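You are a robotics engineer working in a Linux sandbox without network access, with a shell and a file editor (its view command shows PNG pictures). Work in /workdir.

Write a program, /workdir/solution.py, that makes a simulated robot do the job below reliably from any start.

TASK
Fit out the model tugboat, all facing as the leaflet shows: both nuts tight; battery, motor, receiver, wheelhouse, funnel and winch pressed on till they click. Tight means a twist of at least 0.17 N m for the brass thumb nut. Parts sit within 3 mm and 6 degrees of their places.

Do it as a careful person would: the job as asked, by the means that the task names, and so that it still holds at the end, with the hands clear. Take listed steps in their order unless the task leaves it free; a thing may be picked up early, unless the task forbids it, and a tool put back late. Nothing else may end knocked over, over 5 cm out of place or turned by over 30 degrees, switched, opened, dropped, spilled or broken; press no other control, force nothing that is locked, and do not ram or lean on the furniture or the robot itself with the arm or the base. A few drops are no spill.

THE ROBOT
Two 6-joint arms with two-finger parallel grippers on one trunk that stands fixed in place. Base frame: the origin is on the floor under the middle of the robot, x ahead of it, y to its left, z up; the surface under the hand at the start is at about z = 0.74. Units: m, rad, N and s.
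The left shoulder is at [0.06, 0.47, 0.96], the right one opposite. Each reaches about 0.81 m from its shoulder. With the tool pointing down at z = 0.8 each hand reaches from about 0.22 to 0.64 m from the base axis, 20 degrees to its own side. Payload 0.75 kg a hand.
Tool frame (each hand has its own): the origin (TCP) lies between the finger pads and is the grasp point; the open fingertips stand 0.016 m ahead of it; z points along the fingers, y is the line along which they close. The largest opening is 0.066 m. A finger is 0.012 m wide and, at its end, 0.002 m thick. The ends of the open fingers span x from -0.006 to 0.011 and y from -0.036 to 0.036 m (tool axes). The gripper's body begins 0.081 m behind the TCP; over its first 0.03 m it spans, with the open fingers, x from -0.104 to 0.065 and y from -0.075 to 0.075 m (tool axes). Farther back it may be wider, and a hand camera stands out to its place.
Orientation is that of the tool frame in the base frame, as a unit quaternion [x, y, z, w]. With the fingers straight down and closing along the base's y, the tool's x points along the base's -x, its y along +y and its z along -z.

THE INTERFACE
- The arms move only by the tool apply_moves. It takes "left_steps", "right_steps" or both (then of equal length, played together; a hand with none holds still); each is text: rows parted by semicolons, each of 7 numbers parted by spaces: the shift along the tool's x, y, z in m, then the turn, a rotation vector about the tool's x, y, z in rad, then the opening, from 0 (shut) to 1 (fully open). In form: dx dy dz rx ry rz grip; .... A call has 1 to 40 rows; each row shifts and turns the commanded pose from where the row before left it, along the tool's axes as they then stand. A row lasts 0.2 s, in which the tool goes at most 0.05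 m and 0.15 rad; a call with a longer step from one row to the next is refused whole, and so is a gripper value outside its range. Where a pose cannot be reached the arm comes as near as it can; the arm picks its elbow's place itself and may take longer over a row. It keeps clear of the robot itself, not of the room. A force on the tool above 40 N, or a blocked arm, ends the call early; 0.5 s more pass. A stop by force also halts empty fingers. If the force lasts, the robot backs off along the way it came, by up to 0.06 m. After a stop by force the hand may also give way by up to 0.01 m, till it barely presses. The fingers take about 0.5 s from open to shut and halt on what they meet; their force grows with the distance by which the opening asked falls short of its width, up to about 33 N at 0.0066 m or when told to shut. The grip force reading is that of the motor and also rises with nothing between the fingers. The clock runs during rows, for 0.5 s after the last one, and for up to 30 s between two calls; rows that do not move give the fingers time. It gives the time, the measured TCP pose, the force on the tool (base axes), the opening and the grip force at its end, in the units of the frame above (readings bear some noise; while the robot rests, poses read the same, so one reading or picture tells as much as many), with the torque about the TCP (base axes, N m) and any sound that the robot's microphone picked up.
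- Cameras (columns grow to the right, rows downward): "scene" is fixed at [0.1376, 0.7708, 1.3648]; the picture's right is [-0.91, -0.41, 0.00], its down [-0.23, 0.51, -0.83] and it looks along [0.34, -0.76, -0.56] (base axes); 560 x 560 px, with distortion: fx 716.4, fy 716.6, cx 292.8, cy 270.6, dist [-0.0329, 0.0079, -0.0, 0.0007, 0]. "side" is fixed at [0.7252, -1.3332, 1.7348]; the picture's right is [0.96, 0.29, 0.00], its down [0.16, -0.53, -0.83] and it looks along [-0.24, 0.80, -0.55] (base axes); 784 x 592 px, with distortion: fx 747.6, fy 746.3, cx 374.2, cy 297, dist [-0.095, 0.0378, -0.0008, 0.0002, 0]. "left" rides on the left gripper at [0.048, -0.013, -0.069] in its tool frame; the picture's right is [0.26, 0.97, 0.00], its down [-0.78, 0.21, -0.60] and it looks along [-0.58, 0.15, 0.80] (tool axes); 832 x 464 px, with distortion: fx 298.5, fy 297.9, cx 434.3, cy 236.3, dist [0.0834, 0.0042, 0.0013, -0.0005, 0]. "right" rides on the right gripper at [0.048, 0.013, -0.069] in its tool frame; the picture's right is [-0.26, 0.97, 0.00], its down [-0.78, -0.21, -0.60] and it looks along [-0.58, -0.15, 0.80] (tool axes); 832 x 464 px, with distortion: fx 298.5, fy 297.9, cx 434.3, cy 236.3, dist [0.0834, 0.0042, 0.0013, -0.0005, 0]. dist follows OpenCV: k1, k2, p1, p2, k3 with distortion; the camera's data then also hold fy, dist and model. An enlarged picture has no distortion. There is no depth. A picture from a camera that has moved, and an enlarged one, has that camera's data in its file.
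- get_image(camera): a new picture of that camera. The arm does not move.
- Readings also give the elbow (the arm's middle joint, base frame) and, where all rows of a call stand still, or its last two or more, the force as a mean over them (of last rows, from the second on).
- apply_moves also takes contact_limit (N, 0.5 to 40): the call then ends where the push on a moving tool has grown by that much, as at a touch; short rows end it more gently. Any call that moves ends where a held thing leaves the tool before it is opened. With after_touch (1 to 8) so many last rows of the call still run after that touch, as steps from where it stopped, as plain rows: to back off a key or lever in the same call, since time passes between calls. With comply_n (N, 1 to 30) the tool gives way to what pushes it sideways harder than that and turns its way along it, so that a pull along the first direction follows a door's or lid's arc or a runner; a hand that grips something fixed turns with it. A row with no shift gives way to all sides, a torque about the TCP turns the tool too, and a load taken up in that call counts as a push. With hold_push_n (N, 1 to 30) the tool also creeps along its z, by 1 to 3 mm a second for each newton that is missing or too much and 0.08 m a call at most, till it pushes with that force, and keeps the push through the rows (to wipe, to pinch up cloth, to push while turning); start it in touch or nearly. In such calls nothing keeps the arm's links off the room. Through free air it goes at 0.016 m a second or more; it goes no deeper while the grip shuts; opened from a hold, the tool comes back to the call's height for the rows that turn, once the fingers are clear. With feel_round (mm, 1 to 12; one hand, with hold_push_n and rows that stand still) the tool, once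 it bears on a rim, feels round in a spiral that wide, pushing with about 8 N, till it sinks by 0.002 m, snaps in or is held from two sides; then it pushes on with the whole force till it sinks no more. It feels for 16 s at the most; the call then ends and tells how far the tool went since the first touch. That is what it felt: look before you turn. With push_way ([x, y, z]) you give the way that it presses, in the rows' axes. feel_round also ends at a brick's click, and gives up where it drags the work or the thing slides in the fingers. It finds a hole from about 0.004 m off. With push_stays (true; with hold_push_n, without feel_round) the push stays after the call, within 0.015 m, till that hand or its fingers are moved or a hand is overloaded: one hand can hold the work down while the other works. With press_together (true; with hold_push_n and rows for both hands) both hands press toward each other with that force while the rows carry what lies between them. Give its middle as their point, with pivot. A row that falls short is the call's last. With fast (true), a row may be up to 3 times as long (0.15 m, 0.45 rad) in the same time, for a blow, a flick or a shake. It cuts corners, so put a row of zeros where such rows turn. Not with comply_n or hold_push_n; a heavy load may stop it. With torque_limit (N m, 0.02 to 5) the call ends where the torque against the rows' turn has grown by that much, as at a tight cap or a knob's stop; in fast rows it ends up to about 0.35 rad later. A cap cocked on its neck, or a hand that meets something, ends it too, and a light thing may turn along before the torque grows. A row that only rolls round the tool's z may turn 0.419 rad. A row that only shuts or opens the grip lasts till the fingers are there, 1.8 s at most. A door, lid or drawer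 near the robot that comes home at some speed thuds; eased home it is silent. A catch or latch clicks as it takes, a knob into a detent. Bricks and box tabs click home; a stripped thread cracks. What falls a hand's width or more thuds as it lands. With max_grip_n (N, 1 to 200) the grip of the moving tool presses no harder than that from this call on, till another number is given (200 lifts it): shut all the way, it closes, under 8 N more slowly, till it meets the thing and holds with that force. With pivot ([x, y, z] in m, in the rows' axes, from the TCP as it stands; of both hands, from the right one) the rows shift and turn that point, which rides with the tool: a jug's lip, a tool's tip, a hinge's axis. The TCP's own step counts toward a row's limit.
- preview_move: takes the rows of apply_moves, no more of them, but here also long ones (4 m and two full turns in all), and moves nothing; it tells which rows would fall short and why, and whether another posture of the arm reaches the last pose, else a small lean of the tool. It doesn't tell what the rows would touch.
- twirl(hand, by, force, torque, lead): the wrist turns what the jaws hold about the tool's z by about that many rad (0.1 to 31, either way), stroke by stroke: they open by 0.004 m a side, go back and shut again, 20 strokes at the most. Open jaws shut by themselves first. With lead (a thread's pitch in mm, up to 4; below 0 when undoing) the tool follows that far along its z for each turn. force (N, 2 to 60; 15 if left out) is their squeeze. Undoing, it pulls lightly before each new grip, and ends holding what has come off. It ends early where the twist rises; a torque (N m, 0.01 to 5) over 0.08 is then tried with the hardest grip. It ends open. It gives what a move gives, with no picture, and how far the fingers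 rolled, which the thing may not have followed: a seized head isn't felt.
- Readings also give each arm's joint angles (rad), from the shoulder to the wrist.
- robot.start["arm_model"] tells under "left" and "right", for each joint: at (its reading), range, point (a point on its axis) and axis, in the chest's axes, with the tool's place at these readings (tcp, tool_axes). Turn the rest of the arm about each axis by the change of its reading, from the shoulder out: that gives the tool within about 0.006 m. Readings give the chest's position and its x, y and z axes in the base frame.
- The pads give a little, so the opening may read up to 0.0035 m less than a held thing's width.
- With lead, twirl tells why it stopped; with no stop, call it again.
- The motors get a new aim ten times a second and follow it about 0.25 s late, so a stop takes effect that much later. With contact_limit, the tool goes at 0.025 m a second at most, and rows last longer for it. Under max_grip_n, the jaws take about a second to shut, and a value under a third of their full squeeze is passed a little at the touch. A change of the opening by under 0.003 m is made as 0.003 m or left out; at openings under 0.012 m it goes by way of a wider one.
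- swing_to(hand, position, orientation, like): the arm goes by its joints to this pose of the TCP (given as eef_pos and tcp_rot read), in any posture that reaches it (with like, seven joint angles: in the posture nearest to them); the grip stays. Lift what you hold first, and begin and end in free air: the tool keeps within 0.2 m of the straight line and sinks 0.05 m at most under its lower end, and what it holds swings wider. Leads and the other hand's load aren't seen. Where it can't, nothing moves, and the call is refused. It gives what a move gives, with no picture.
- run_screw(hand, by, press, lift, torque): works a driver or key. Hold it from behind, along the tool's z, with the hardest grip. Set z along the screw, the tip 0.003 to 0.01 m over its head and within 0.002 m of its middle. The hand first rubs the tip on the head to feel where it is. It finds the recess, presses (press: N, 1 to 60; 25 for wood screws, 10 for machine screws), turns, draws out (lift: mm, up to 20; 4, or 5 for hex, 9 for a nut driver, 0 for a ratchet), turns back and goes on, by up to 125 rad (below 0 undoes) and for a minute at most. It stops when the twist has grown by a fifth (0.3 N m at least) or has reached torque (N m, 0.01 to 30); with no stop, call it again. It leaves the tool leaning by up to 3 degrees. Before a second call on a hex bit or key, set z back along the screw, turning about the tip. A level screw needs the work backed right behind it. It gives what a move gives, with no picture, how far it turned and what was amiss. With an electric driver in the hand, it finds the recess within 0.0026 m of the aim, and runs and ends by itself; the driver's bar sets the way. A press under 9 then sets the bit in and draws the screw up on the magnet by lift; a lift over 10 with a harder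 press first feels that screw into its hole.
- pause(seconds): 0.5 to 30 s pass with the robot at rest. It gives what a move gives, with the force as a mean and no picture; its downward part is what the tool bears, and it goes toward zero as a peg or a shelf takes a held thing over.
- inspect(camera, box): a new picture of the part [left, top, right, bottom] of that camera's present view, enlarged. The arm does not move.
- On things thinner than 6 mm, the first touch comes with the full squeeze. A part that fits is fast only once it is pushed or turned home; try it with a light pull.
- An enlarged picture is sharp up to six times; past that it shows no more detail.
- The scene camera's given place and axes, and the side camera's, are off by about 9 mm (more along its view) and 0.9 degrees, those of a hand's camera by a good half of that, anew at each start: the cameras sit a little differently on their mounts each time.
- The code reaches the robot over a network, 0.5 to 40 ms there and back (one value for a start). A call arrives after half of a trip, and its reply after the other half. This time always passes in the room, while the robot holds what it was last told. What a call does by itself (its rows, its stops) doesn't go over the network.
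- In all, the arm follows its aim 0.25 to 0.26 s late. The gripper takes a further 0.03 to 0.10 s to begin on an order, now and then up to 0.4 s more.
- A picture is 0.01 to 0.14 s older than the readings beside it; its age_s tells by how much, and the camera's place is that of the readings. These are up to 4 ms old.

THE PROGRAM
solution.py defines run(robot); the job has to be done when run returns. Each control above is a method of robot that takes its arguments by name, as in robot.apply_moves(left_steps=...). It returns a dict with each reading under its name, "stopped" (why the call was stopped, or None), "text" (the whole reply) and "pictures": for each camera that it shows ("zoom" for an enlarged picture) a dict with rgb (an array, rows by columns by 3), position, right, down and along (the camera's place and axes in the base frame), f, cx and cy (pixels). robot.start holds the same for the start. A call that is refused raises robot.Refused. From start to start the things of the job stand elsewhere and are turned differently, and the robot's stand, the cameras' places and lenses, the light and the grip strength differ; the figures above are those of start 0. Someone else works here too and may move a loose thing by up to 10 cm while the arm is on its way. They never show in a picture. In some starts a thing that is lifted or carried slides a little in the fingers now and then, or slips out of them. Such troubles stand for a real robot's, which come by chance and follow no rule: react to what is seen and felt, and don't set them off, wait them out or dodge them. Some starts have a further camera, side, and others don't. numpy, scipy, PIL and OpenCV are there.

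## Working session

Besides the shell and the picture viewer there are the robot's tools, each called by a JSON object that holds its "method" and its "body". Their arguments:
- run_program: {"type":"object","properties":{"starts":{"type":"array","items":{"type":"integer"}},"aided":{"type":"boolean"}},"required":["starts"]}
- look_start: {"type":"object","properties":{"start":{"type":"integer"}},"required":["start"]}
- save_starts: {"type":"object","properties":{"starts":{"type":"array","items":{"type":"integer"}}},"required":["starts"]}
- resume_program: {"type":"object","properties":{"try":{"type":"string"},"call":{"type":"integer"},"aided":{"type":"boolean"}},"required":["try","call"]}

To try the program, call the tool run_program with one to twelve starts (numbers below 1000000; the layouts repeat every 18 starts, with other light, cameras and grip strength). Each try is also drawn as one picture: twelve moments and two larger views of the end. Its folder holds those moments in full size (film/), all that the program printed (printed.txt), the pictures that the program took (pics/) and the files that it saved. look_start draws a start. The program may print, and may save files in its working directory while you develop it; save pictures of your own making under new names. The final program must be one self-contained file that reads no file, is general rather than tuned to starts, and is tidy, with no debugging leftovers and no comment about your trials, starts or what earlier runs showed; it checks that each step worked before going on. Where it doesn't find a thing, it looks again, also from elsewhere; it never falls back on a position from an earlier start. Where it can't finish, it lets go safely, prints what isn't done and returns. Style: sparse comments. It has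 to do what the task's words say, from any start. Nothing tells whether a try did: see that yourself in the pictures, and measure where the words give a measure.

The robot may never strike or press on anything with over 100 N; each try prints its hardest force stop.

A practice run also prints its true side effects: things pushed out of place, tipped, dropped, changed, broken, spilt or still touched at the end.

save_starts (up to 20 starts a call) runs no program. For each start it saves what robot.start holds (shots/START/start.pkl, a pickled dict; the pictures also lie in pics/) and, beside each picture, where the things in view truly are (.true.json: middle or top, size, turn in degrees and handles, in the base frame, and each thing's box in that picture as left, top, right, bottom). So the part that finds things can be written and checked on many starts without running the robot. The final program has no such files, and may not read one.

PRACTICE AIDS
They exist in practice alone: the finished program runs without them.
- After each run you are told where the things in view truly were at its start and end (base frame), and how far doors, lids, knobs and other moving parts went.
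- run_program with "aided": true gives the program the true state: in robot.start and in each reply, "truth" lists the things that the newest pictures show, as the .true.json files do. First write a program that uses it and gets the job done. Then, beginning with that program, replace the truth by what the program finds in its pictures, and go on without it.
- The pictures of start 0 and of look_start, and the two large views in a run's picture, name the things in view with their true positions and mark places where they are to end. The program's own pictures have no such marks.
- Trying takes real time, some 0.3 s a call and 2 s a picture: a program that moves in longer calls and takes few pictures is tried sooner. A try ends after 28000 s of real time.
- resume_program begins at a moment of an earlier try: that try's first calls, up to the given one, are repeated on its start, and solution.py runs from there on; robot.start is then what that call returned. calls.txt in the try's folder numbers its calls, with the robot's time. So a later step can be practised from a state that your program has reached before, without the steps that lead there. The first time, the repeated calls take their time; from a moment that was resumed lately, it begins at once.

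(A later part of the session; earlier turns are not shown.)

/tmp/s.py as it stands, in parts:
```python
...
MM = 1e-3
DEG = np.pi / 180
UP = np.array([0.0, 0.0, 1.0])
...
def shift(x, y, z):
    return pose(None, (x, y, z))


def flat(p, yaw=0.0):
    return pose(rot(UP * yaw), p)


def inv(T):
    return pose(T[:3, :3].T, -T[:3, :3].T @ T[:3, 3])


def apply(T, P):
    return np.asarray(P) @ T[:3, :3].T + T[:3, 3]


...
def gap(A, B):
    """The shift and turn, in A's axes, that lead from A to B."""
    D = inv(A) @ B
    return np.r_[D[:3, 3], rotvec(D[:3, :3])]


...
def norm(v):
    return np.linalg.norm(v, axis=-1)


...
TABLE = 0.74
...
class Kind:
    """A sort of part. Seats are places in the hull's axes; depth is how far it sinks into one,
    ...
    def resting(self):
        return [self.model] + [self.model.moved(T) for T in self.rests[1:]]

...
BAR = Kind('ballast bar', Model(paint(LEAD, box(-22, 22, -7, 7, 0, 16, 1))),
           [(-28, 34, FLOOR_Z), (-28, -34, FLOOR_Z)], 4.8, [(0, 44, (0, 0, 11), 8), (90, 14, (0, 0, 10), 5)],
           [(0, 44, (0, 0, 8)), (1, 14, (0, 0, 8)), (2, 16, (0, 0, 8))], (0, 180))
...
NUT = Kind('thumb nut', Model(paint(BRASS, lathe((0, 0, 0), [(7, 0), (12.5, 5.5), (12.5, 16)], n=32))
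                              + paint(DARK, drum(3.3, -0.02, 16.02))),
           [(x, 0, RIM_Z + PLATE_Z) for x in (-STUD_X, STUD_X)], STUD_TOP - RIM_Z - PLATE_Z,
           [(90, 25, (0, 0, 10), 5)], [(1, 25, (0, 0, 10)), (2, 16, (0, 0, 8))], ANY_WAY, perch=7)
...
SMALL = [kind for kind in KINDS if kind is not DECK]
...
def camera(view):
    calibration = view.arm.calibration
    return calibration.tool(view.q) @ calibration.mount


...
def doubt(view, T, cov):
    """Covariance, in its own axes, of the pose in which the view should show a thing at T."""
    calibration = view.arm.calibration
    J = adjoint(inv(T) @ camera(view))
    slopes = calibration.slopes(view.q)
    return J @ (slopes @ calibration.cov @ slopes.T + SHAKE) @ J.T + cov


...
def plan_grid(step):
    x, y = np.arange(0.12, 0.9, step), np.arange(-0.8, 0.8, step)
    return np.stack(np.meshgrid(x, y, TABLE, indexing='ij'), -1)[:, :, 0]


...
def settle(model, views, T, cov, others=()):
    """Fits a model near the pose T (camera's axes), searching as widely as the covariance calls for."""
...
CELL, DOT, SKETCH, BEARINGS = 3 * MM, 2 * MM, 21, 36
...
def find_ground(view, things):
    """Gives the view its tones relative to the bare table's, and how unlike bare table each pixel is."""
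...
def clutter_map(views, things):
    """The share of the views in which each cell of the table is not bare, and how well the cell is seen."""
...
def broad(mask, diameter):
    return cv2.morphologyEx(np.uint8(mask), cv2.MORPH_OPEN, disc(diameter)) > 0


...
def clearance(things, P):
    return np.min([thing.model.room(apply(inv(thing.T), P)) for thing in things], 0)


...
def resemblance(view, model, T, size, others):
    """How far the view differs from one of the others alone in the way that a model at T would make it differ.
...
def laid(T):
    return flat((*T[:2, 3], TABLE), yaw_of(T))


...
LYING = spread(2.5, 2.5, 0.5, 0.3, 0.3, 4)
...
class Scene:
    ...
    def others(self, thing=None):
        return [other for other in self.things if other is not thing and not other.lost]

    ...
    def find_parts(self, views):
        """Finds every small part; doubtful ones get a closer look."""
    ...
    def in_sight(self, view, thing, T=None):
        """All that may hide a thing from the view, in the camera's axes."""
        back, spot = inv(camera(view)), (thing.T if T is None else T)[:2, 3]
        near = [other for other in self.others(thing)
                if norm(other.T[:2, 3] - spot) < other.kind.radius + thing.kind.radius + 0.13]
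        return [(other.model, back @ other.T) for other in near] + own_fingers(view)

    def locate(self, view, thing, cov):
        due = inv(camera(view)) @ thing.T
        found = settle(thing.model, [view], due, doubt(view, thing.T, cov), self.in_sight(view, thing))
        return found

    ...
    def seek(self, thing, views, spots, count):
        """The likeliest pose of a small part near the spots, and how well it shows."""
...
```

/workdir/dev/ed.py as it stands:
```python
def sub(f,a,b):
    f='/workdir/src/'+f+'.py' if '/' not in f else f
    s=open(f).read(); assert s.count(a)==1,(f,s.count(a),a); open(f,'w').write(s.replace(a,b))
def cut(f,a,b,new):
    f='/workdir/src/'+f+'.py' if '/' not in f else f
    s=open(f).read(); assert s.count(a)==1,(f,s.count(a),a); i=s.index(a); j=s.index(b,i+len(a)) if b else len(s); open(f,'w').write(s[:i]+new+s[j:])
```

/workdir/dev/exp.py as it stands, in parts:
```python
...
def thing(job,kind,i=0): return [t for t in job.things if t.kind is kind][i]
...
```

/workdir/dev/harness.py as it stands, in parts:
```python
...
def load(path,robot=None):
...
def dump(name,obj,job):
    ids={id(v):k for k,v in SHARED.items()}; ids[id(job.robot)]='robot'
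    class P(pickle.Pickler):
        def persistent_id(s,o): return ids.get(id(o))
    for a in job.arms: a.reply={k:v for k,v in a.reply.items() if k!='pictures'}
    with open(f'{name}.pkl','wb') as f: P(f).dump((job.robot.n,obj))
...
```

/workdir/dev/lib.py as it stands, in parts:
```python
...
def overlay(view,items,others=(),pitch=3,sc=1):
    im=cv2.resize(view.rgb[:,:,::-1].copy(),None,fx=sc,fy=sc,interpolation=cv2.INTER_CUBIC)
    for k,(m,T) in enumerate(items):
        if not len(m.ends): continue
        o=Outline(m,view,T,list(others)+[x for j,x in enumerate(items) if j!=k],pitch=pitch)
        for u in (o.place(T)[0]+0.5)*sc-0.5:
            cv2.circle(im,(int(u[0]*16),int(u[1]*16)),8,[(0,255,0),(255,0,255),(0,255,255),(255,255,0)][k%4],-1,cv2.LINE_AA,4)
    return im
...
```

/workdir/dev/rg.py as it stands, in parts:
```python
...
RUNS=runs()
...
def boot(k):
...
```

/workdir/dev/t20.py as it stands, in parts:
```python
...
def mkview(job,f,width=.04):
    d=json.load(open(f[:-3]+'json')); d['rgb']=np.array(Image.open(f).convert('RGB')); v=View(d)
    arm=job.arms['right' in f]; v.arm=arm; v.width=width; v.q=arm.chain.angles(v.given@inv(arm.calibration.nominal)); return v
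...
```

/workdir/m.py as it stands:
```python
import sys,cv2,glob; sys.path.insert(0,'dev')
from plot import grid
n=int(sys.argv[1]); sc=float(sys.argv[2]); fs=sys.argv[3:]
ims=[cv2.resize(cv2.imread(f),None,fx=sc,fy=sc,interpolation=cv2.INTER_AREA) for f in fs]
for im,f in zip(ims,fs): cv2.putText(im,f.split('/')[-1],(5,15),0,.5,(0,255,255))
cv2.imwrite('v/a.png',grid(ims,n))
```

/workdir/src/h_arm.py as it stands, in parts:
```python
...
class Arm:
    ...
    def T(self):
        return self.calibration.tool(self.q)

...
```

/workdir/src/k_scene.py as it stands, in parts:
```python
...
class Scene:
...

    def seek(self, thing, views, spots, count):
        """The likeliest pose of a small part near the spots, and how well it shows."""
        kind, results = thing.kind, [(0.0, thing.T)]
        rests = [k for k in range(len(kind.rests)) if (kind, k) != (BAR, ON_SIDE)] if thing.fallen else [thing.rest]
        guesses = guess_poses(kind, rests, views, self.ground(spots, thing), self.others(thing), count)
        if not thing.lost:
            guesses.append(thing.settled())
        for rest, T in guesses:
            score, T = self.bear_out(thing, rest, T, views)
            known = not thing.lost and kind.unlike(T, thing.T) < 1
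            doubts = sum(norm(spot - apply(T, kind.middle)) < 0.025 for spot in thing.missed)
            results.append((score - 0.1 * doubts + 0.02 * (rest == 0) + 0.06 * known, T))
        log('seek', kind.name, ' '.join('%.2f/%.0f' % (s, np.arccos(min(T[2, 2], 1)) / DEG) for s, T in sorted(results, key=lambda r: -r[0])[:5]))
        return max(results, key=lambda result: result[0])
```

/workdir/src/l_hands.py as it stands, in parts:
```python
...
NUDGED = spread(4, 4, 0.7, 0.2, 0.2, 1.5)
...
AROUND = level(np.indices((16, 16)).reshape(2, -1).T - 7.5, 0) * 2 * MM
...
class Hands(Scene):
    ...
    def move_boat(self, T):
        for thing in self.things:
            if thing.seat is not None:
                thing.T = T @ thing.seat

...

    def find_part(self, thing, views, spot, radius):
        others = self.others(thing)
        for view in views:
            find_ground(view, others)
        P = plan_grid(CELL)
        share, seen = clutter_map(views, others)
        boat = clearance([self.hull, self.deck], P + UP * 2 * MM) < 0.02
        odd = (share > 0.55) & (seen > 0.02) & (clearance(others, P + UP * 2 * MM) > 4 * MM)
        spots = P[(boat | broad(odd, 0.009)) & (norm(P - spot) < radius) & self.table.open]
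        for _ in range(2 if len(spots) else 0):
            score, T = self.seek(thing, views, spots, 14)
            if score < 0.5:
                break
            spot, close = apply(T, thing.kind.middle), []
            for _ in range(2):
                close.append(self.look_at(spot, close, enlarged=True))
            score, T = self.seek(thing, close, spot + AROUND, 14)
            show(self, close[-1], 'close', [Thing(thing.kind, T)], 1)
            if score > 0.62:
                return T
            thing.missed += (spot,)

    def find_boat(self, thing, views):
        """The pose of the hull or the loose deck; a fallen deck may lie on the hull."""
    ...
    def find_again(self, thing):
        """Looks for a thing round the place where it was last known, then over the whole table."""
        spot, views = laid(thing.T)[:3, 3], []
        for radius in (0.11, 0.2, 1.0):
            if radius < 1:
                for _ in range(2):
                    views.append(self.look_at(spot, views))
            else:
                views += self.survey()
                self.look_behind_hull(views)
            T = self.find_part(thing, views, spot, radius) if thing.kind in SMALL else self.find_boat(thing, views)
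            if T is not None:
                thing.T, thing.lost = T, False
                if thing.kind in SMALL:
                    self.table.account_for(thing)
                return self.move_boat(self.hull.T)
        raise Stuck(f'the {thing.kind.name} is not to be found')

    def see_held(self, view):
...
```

```bash
cd /workdir; ls runs/060_start176/pics | grep png | tr '\n' ' '; echo; grep "get_image\|inspect" runs/060_start176/calls.txt | awk '{printf "%s@%s ", $1,$2}'; F=$(ls runs/060_start176/pics/*.png | grep -v "/000_" | sed -n '33,64p'); python3 m.py 4 0.4 $F
```

```text
000_left.png 000_right.png 000_scene.png 000_side.png 006_left.png 008_left.png 011_left.png 013_left.png 016_left.png 018_left.png 021_left.png 023_left.png 026_left.png 028_left.png 032_right.png 035_right.png 037_right.png 040_right.png 043_right.png 045_right.png 048_right.png 050_right.png 053_right.png 055_right.png 058_right.png 062_left.png 066_right.png 070_left.png 078_left.png 092_left.png 096_left.png 112_left.png 116_right.png 124_right.png 143_left.png 155_left.png 157_left.png 160_left.png 161_zoom.png 163_left.png 164_zoom.png 166_left.png 176_left.png 184_left.png 186_left.png 188_left.png 201_left.png 207_right.png 214_right.png 229_left.png 236_left.png 241_left.png 243_left.png 246_left.png 247_zoom.png 249_left.png 250_zoom.png 252_left.png 253_zoom.png 255_left.png 256_zoom.png 260_left.png 262_left.png 264_left.png 265_zoom.png 268_left.png 269_zoom.png 271_left.png 272_zoom.png 274_left.png 275_zoom.png 278_left.png 280_left.png 282_left.png 284_left.png 286_left.png 288_left.png 290_left.png 292_left.png 295_left.png 297_left.png 300_right.png 302_right.png 304_right.png 306_right.png 308_right.png 310_right.png 313_right.png 315_right.png 317_right.png 319_right.png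 322_right.png 323_zoom.png 325_right.png 326_zoom.png 329_right.png 330_zoom.png 332_right.png 333_zoom.png 336_left.png 338_left.png 340_left.png 341_zoom.png 344_left.png 345_zoom.png 347_left.png 348_zoom.png 350_left.png 351_zoom.png 353_left.png 355_left.png 358_left.png 359_zoom.png 361_left.png 362_zoom.png 364_left.png 366_left.png 368_left.png 370_left.png 372_left.png 375_left.png 377_left.png 379_left.png 381_left.png 383_left.png 386_right.png 388_right.png 390_right.png 392_right.png 394_right.png 396_right.png 398_right.png 401_right.png 403_right.png 405_right.png 408_left.png 409_zoom.png 411_left.png 412_zoom.png 415_left.png 417_left.png 420_left.png 422_left.png 424_left.png 426_left.png 428_left.png 431_left.png 433_left.png 435_left.png 437_left.png 439_left.png 441_left.png 443_left.png 446_right.png 448_right.png 450_right.png 452_right.png 454_right.png 456_right.png 458_right.png 461_right.png 463_right.png 465_right.png 
5@7.2 7@11.0 9@14.9 11@19.0 13@24.2 15@28.6 17@33.4 19@37.6 21@40.6 23@43.4 26@50.1 28@54.0 30@57.9 32@62.0 34@67.2 36@71.6 38@76.4 40@80.6 42@83.6 44@86.4 46@110.0 49@119.2 52@128.8 55@170.8 62@179.7 74@195.5 78@202.1 92@222.7 95@241.4 102@250.0 119@304.1 129@323.6 131@330.4 133@342.4 134@342.5 136@349.3 137@349.4 139@360.4 148@379.2 155@387.8 157@394.0 159@396.5 171@412.8 176@436.2 183@445.1 196@478.3 203@486.9 208@495.9 210@502.1 212@514.0 213@514.0 215@520.2 216@520.3 218@533.4 219@533.4 221@539.6 222@539.6 225@551.0 227@557.3 229@577.2 230@577.3 232@584.1 233@584.2 235@607.8 236@607.8 238@614.0 239@614.1 241@622.1 243@625.9 245@629.9 247@633.9 249@639.1 251@643.5 253@648.3 255@652.5 257@655.5 259@658.3 262@665.1 264@668.9 266@672.9 268@676.9 270@682.1 272@686.5 274@691.4 276@695.6 278@698.6 280@701.4 282@734.4 283@734.4 285@741.0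 286@741.0 288@777.2 289@777.3 291@783.8 292@783.9 295@794.3 297@801.1 299@813.1 300@813.1 302@819.3 303@819.3 305@832.7 306@832.8 308@838.9 309@839.0 311@844.7 313@851.2 315@869.6 316@869.7 318@876.1 319@876.1 321@896.8 323@900.6 325@904.6 327@908.6 329@913.8 331@918.2 333@923.0 335@927.2 337@930.2 339@933.0 342@939.8 344@943.6 346@947.6 348@951.6 350@956.8 352@961.2 354@966.0 356@970.3 358@973.3 360@976.1 363@1013.4 364@1013.5 366@1020.0 367@1020.1 369@1056.0 371@1062.3 374@1077.8 376@1084.1 378@1103.1 380@1106.9 382@1110.9 384@1115.0 386@1120.2 388@1124.6 390@1129.4 392@1133.6 394@1136.6 396@1139.4 399@1146.1 401@1150.0 403@1154.0 405@1158.0 407@1163.2 409@1167.6 411@1172.4 413@1176.6 415@1179.6 417@1182.4 
```

View /workdir/v/a.png

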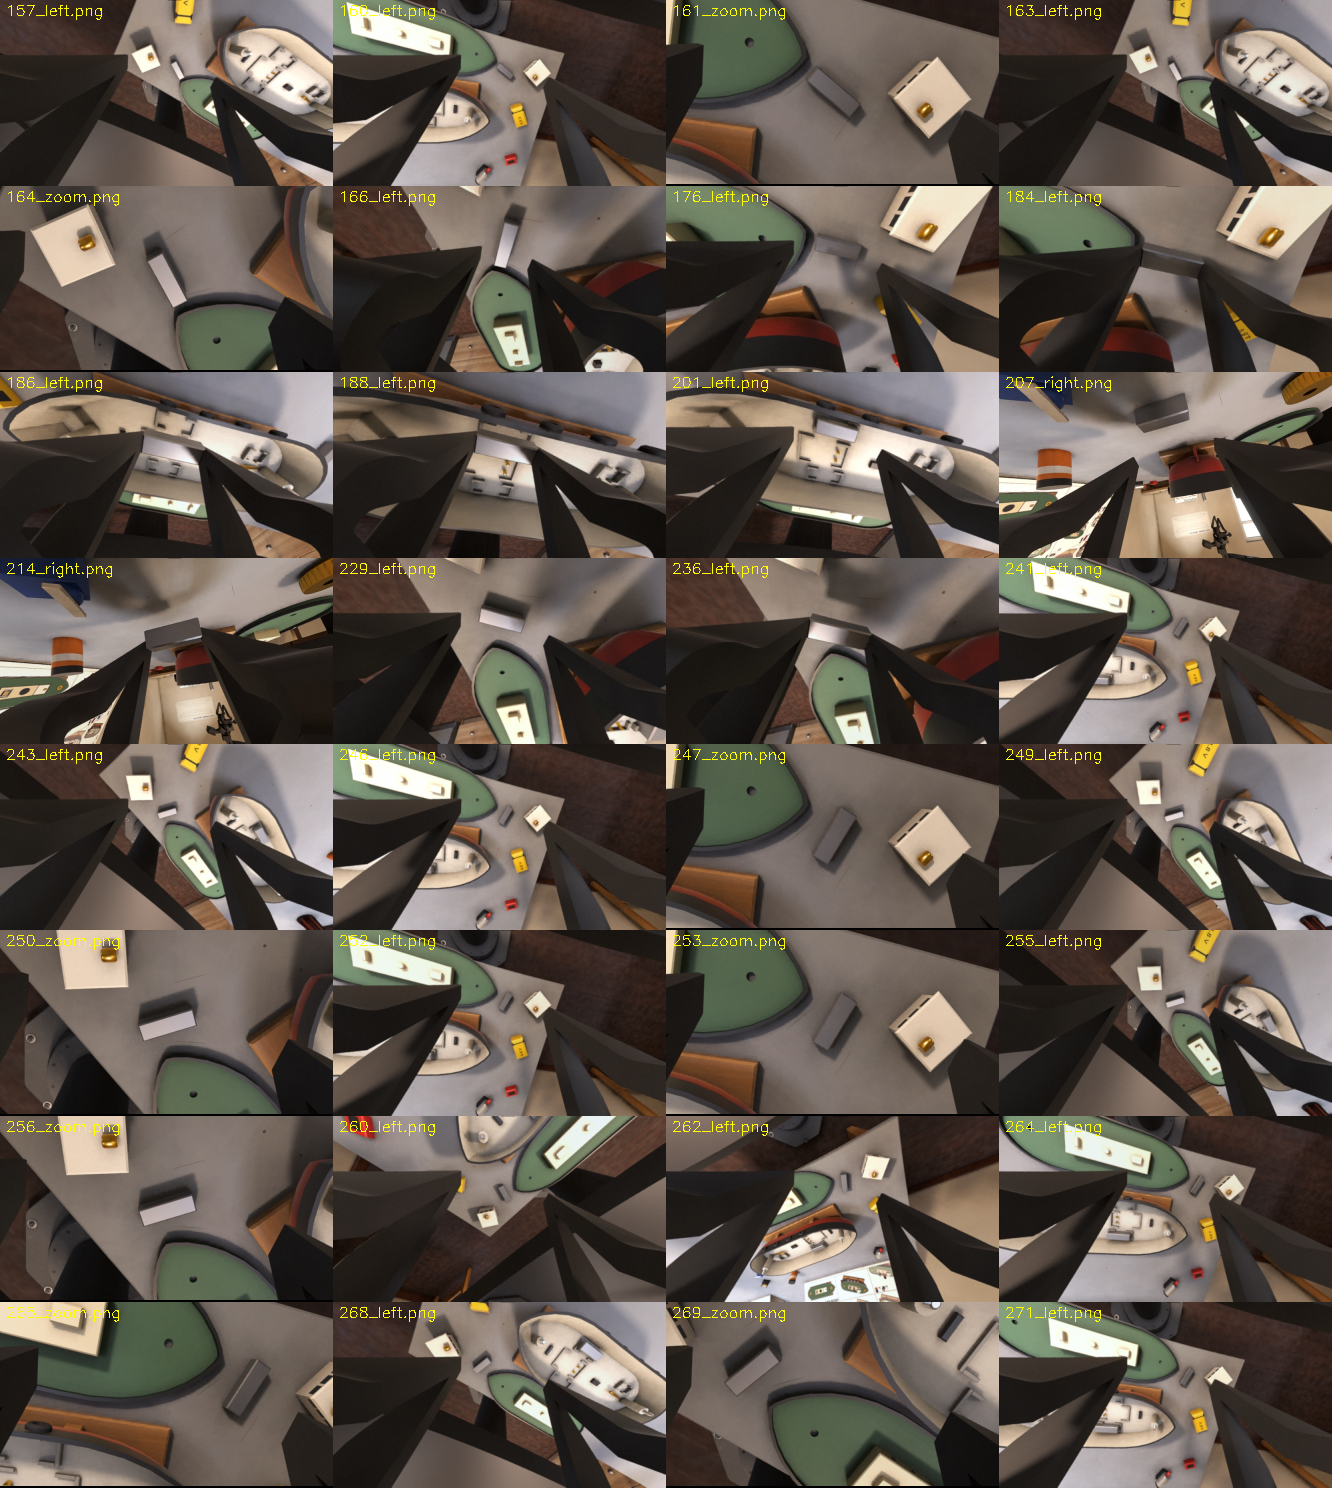

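{"method": "save_starts", "body": {"starts": [176]}}

```text
shots/176: start.pkl, pics/000_scene.true.json, pics/000_right.true.json, pics/000_left.true.json, pics/000_side.true.json
```

```bash
cd /workdir/dev; sed -n 176,192p ../src/b_model.py; grep -n "LEAD" ../src/*.py | head -3; cat > r3.py <<'E'
from rg import *
k=176; R='/workdir/runs/060_start176'; RUNS[k]=R
f='/workdir/v/rg/176b.pkl'
if not os.path.exists(f):
    job,views=boot(k); job.find_parts(views); del job.look_at; job.robot=types.SimpleNamespace(n=0); dump(f[:-4],job,job)
job=load(f); job.robot=types.SimpleNamespace(n=0)
def V(n):
    p=glob.glob(f'{R}/pics/{n}_*.png')[0]
    v=mkview(job,p,.066); return v
off=job.hull.T[:3,3]-(flat((.518,.011,TABLE),-90*DEG)@shift(.0044,0,0))[:3,3]
job.hull.T=shift(*off)@flat((.431,.014,TABLE),-87*DEG)@shift(.0044,0,0); job.deck.T=shift(*off)@flat((.301,.003,TABLE),-91*DEG)@shift(.0044,0,0)
v=V(243)
for t in(job.hull,job.deck): t.T=laid(camera(v)@job.locate(v,t,NUDGED).T)
bars=[t for t in job.things if t.kind is BAR]; bars[0].seat=BAR.seats[0]; job.move_boat(job.hull.T)
bar=bars[1]; bar.lost=bar.fallen=True; T=shift(*off)@flat((.322,.192,TABLE),161*DEG)
def prep(ns):
    vs=[V(n) for n in ns]
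    for v in vs: find_ground(v,job.others(bar))
    return vs
if __name__=='__main__':
  for ns in((241,243),(247,250),(253,256),(265,269),(272,275)):
    vs=prep(ns); s,S=job.seek(bar,vs,apply(T,BAR.middle)+AROUND,14); print(ns,round(s,2),fm(gap(T,S)))
    for n,v in zip(ns,vs):
        around=job.in_sight(v,bar,T); o=''
        for m in(BAR.model,BAR.model.glinting):
            f=settle(m,[v],inv(camera(v))@T,doubt(v,T,LYING),around); o+=' sup %.2f res %.2f'%(f.support,resemblance(v,m,f.T,BAR.size+7*MM,around))
        print('   ',n,o,fm(gap(T,camera(v)@f.T)))
        if n in(247,250): cv2.imwrite(f'../v/h{n}.png',overlay(v,[(BAR.model,f.T)],around))
E
timeout 500 python3 r3.py; cd ..; python3 m.py 2 0.8 v/h247.png v/h250.png
```

```text
        if sigma:
            return cv2.GaussianBlur(self.field(0), (0, 0), sigma) * max(1, sigma / 1.6)
        gx = cv2.Sobel(self.blurred(1.2), cv2.CV_32F, 1, 0, scale=1 / 8)
        gy = cv2.Sobel(self.blurred(1.2), cv2.CV_32F, 0, 1, scale=1 / 8)
        xx, yy, xy = (gx * gx).sum(2), (gy * gy).sum(2), (gx * gy).sum(2)
        return np.dstack([xx - yy, 2 * xy]) / (xx + yy + 0.035 ** 2)[..., None]


def sample(image, uv):
    """Values of an image at points of any array shape."""
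    flat_uv = uv.reshape(-1, 2).astype(np.float32)
    padded = np.resize(flat_uv, (len(flat_uv) // 512 + 1, 512, 2))
    out = cv2.remap(image, padded, None, cv2.INTER_LINEAR, borderMode=cv2.BORDER_REPLICATE)
    return out.reshape(-1, *image.shape[2:])[:len(flat_uv)].reshape(*uv.shape[:-1], *image.shape[2:])


def cast(things, X):
../src/b_model.py:6:FRAME, BRASS, STEEL, LEAD = (160, 160, 155), (195, 140, 25), (170, 165, 158), (122, 122, 126)
../src/g_parts.py:72:BAR = Kind('ballast bar', Model(paint(LEAD, box(-22, 22, -7, 7, 0, 16, 1))),
found thu126 fun122 thu122 rec119 bat118 win118 ser117 bal110 mot100 whe100 bal89 bat59 bat57 rec54 fun49 bat49 bal41 rec36 rec32
locate hull 0.68 0.63 304 [ 1.77 -1.03 -0.05  0.04 -0.    0.54]
locate deck 0.59 0.66 347 [ 3.1   0.24 -0.64  0.11 -0.02  0.41]
seek ballast bar 0.56/0 0.24/90 0.23/90 0.22/90 0.20/90
(241, 243) 0.56 [-3.46 -9.99 -0.02 -0.    0.   -0.5 ]
    241  sup 0.61 res 0.37 sup 0.67 res 0.25 [ 0.66  3.63 -0.06  0.03  0.    0.56]
    243  sup 0.60 res 0.36 sup 0.66 res 0.48 [ 1.35  2.86  0.07  0.02 -0.01  0.66]
seek ballast bar 0.62/0 0.35/90 0.34/90 0.21/90 0.18/90
(247, 250) 0.62 [ 1.37  3.8  -0.04  0.07 -0.01  0.93]
    247  sup 0.47 res 0.37 sup 0.47 res 0.33 [ 1.38  3.82  0.08  0.04 -0.01  0.94]
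    250  sup 0.67 res 0.38 sup 0.67 res 0.53 [ 1.74  3.01  0.54  0.09 -0.02  0.81]
seek ballast bar 0.62/0 0.35/90 0.35/90 0.25/90 0.25/90
(253, 256) 0.62 [ 1.25  3.55 -0.06  0.07 -0.01  0.96]
    253  sup 0.47 res 0.37 sup 0.47 res 0.33 [ 1.26  3.57  0.07  0.05 -0.01  0.97]
    256  sup 0.65 res 0.38 sup 0.65 res 0.53 [ 1.6   2.98  0.53  0.07 -0.03  0.74]
seek ballast bar 0.77/0 0.37/90 0.36/90 0.35/90 0.35/90
(265, 269) 0.77 [ 1.73  2.9   0.38  0.02 -0.02  0.88]
    265  sup 0.60 res 0.51 sup 0.52 res 0.44 [ 1.29  3.8  -0.02 -0.03 -0.03  0.93]
    269  sup 0.64 res 0.37 sup 0.64 res 0.44 [ 1.71  2.9   0.45  0.04 -0.04  0.81]
seek ballast bar 0.77/0 0.36/90 0.36/90 0.25/90 0.24/90
(272, 275) 0.77 [ 1.64  3.29  0.53  0.06 -0.03  0.77]
    272  sup 0.58 res 0.50 sup 0.51 res 0.40 [ 1.36  3.91 -0.1   0.01 -0.01  0.96]
    275  sup 0.70 res 0.37 sup 0.70 res 0.51 [ 1.63  3.28  0.58  0.07 -0.03  0.78]
```

```bash
cd /workdir/dev; cat > e1.py <<'E'
from ed import *
sub('k_scene','''    def seek(self, thing, views, spots, count):
        """The likeliest pose of a small part near the spots, and how well it shows."""''','''    def seek(self, thing, views, spots, count, rejected=()):
        """The likeliest pose of a small part near the spots, and how well it shows."""''')
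sub('k_scene','''for spot in thing.missed)''','''for spot in (*thing.missed, *rejected))''')
sub('l_hands','''    def find_part(self, thing, views, spot, radius):
        others = self.others(thing)
''','''    def find_part(self, thing, views, spot, radius, rejected):
        """The pose of a small part, if a close look bears it out. Places where it does not are added to rejected."""
        others, enough = self.others(thing), 0.62 - 0.04 * thing.give
''')
sub('l_hands','''            score, T = self.seek(thing, views, spots, 14)
            if score < 0.5:
''','''            score, T = self.seek(thing, views, spots, 14, rejected)
            if score < enough - 0.12:
''')
sub('l_hands','''            if score > 0.62:
                return T
            thing.missed += (spot,)
''','''            if score > enough:
                return T
            rejected.append(spot)
''')
sub('l_hands','''        spot, views = laid(thing.T)[:3, 3], []
''','''        spot, views, rejected = laid(thing.T)[:3, 3], [], []
''')
sub('l_hands','''            T = self.find_part(thing, views, spot, radius) if thing.kind in SMALL else self.find_boat(thing, views)
''','''            if thing.kind in SMALL:
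                T = self.find_part(thing, views, spot, radius, rejected)
            else:
                T = self.find_boat(thing, views)
''')
E
python3 e1.py; cat > r4.py <<'E'
from r3 import *
G=int(sys.argv[1])
if G: Kind.looks=lambda self,rest:[self.resting[rest],self.resting[rest].glinting] if self in(NUT,BAR) else [self.resting[rest]]
def wide(ns,spot,radius,away=0):
    views=prep(ns); others=job.others(bar); P=plan_grid(CELL); share,seen=clutter_map(views,others)
    boat=clearance([job.hull,job.deck],P+UP*2*MM)<.02
    odd=(share>.55)&(seen>.02)&(clearance(others,P+UP*2*MM)>4*MM)
    spots=P[(boat|broad(odd,.009))&(norm(P-spot)<radius)&job.table.open&(norm(P-T[:3,3])>=away)]
    t0=time.time(); s,S=job.seek(bar,views,spots,14); print('  ->',ns[:4],radius,'away' if away else '',round(s,2),np.round(S[:3,3],3),'%.0fs'%(time.time()-t0),flush=True)
sv=[int(os.path.basename(f).split('_')[0]) for f in sorted(glob.glob(R+'/pics/*.png'))]; sv=[n for n in sv if 278<=n<=319]
for away in(0,.045):
    wide((241,243),T[:3,3],.11,away); wide((241,243,260,262),T[:3,3],.2,away); wide([241,243,260,262]+sv,T[:3,3],1,away)
for ns in((247,250),(265,269)):
    s,S=job.seek(bar,prep(ns),apply(T,BAR.middle)+AROUND,14); print('  ->',ns,round(s,2),fm(gap(T,S)))
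E
(timeout 500 python3 r4.py 0 > /tmp/g0.txt 2>&1 &  timeout 500 python3 r4.py 1 > /tmp/g1.txt 2>&1; wait); cat /tmp/g0.txt; echo; cat /tmp/g1.txt; python3 -c "
from rg import *
print(sorted(RUNS))"
```

```text
locate hull 0.68 0.63 304 [ 1.77 -1.03 -0.05  0.04 -0.    0.54]
locate deck 0.59 0.66 347 [ 3.1   0.24 -0.64  0.11 -0.02  0.41]
seek ballast bar 0.70/0 0.56/0 0.54/0 0.54/0 0.41/0
  -> (241, 243) 0.11  0.7 [0.322 0.195 0.74 ] 6s
seek ballast bar 0.69/0 0.56/0 0.53/11 0.51/0 0.50/0
  -> (241, 243, 260, 262) 0.2  0.69 [0.323 0.196 0.74 ] 13s
seek ballast bar 0.70/0 0.62/0 0.56/0 0.51/0 0.51/0
  -> [241, 243, 260, 262] 1  0.7 [0.322 0.195 0.74 ] 120s
seek ballast bar 0.56/11 0.54/0 0.41/0 0.36/0 0.32/0
  -> (241, 243) 0.11 away 0.56 [0.355 0.1   0.749] 5s
seek ballast bar 0.53/10 0.50/0 0.48/0 0.46/1 0.40/0
  -> (241, 243, 260, 262) 0.2 away 0.53 [0.355 0.104 0.748] 16s
seek ballast bar 0.62/0 0.51/0 0.51/0 0.51/9 0.47/8
  -> [241, 243, 260, 262] 1 away 0.62 [ 0.448 -0.517  0.74 ] 129s
seek ballast bar 0.62/0 0.35/90 0.34/90 0.21/90 0.18/90
  -> (247, 250) 0.62 [ 1.37  3.8  -0.04  0.07 -0.01  0.93]
seek ballast bar 0.77/0 0.37/90 0.36/90 0.35/90 0.35/90
  -> (265, 269) 0.77 [ 1.73  2.9   0.38  0.02 -0.02  0.88]

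locate hull 0.68 0.63 304 [ 1.77 -1.03 -0.05  0.04 -0.    0.54]
locate deck 0.59 0.66 347 [ 3.1   0.24 -0.64  0.11 -0.02  0.41]
seek ballast bar 0.78/0 0.56/0 0.54/0 0.54/0 0.41/0
  -> (241, 243) 0.11  0.78 [0.322 0.195 0.74 ] 9s
seek ballast bar 0.76/0 0.56/0 0.53/11 0.52/1 0.51/0
  -> (241, 243, 260, 262) 0.2  0.76 [0.323 0.196 0.74 ] 15s
seek ballast bar 0.77/0 0.62/0 0.56/0 0.51/0 0.51/0
  -> [241, 243, 260, 262] 1  0.77 [0.322 0.195 0.74 ] 132s
seek ballast bar 0.56/11 0.54/0 0.41/0 0.36/0 0.32/0
  -> (241, 243) 0.11 away 0.56 [0.355 0.1   0.749] 7s
seek ballast bar 0.53/10 0.52/2 0.50/0 0.48/0 0.46/1
  -> (241, 243, 260, 262) 0.2 away 0.53 [0.355 0.104 0.748] 19s
seek ballast bar 0.62/0 0.51/0 0.51/0 0.51/9 0.47/8
  -> [241, 243, 260, 262] 1 away 0.62 [ 0.448 -0.517  0.74 ] 142s
seek ballast bar 0.76/0 0.62/0 0.39/90 0.39/90 0.28/90
  -> (247, 250) 0.76 [ 1.38  3.83  0.12  0.03 -0.    0.92]
seek ballast bar 0.81/0 0.39/90 0.36/90 0.35/90 0.35/90
  -> (265, 269) 0.81 [ 1.73  2.9   0.39  0.02 -0.02  0.88]
[0, 1, 2, 3, 4, 5, 6, 7, 8, 9, 10, 11, 12, 13, 14, 15, 16, 17, 18, 19, 20, 21, 22, 23, 24, 25, 26, 27, 28, 29, 32, 34, 35, 36, 37, 38, 40, 41, 48, 49, 51, 54, 55, 56, 58, 59, 66, 67, 69, 75, 78, 79, 80, 81, 82, 83, 86, 90, 91, 92, 93, 94, 95, 96, 97, 98, 99, 100, 101, 106, 107, 114, 124, 132, 176]
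```

```bash
cd /workdir; ls; cmp solution.py sol_056.py && echo same; grep -n "is NUT" src/*.py; wc -l src/*.py
```

```text
L.sh
a1.py
a2.py
a3.py
a4.py
bak_src_039
bak_src_043
build.py
dev
leaf.py
m.py
pics
runs
shots
sol_046.py
sol_048.py
sol_052.py
sol_053.py
sol_055.py
sol_056.py
solution.py
src
start0
tab.py
v
same
src/g_parts.py:67:        return [self.resting[rest], self.resting[rest].glinting] if self is NUT else [self.resting[rest]]
src/j_plan.py:188:        return self.judge(arm, choice, seat @ self.kind.turns, give) + (tilt / (0.1 if self.kind is NUT else 0.2)) ** 2
    91 src/a_math.py
   339 src/b_model.py
    60 src/c_gripper.py
   106 src/d_chain.py
    89 src/e_calib.py
    73 src/f_boat.py
   115 src/g_parts.py
   200 src/h_arm.py
   116 src/i_find.py
   255 src/ia_recognise.py
   306 src/j_plan.py
   208 src/k_scene.py
   355 src/l_hands.py
   193 src/m_job.py
    13 src/z_run.py
  2519 total
```

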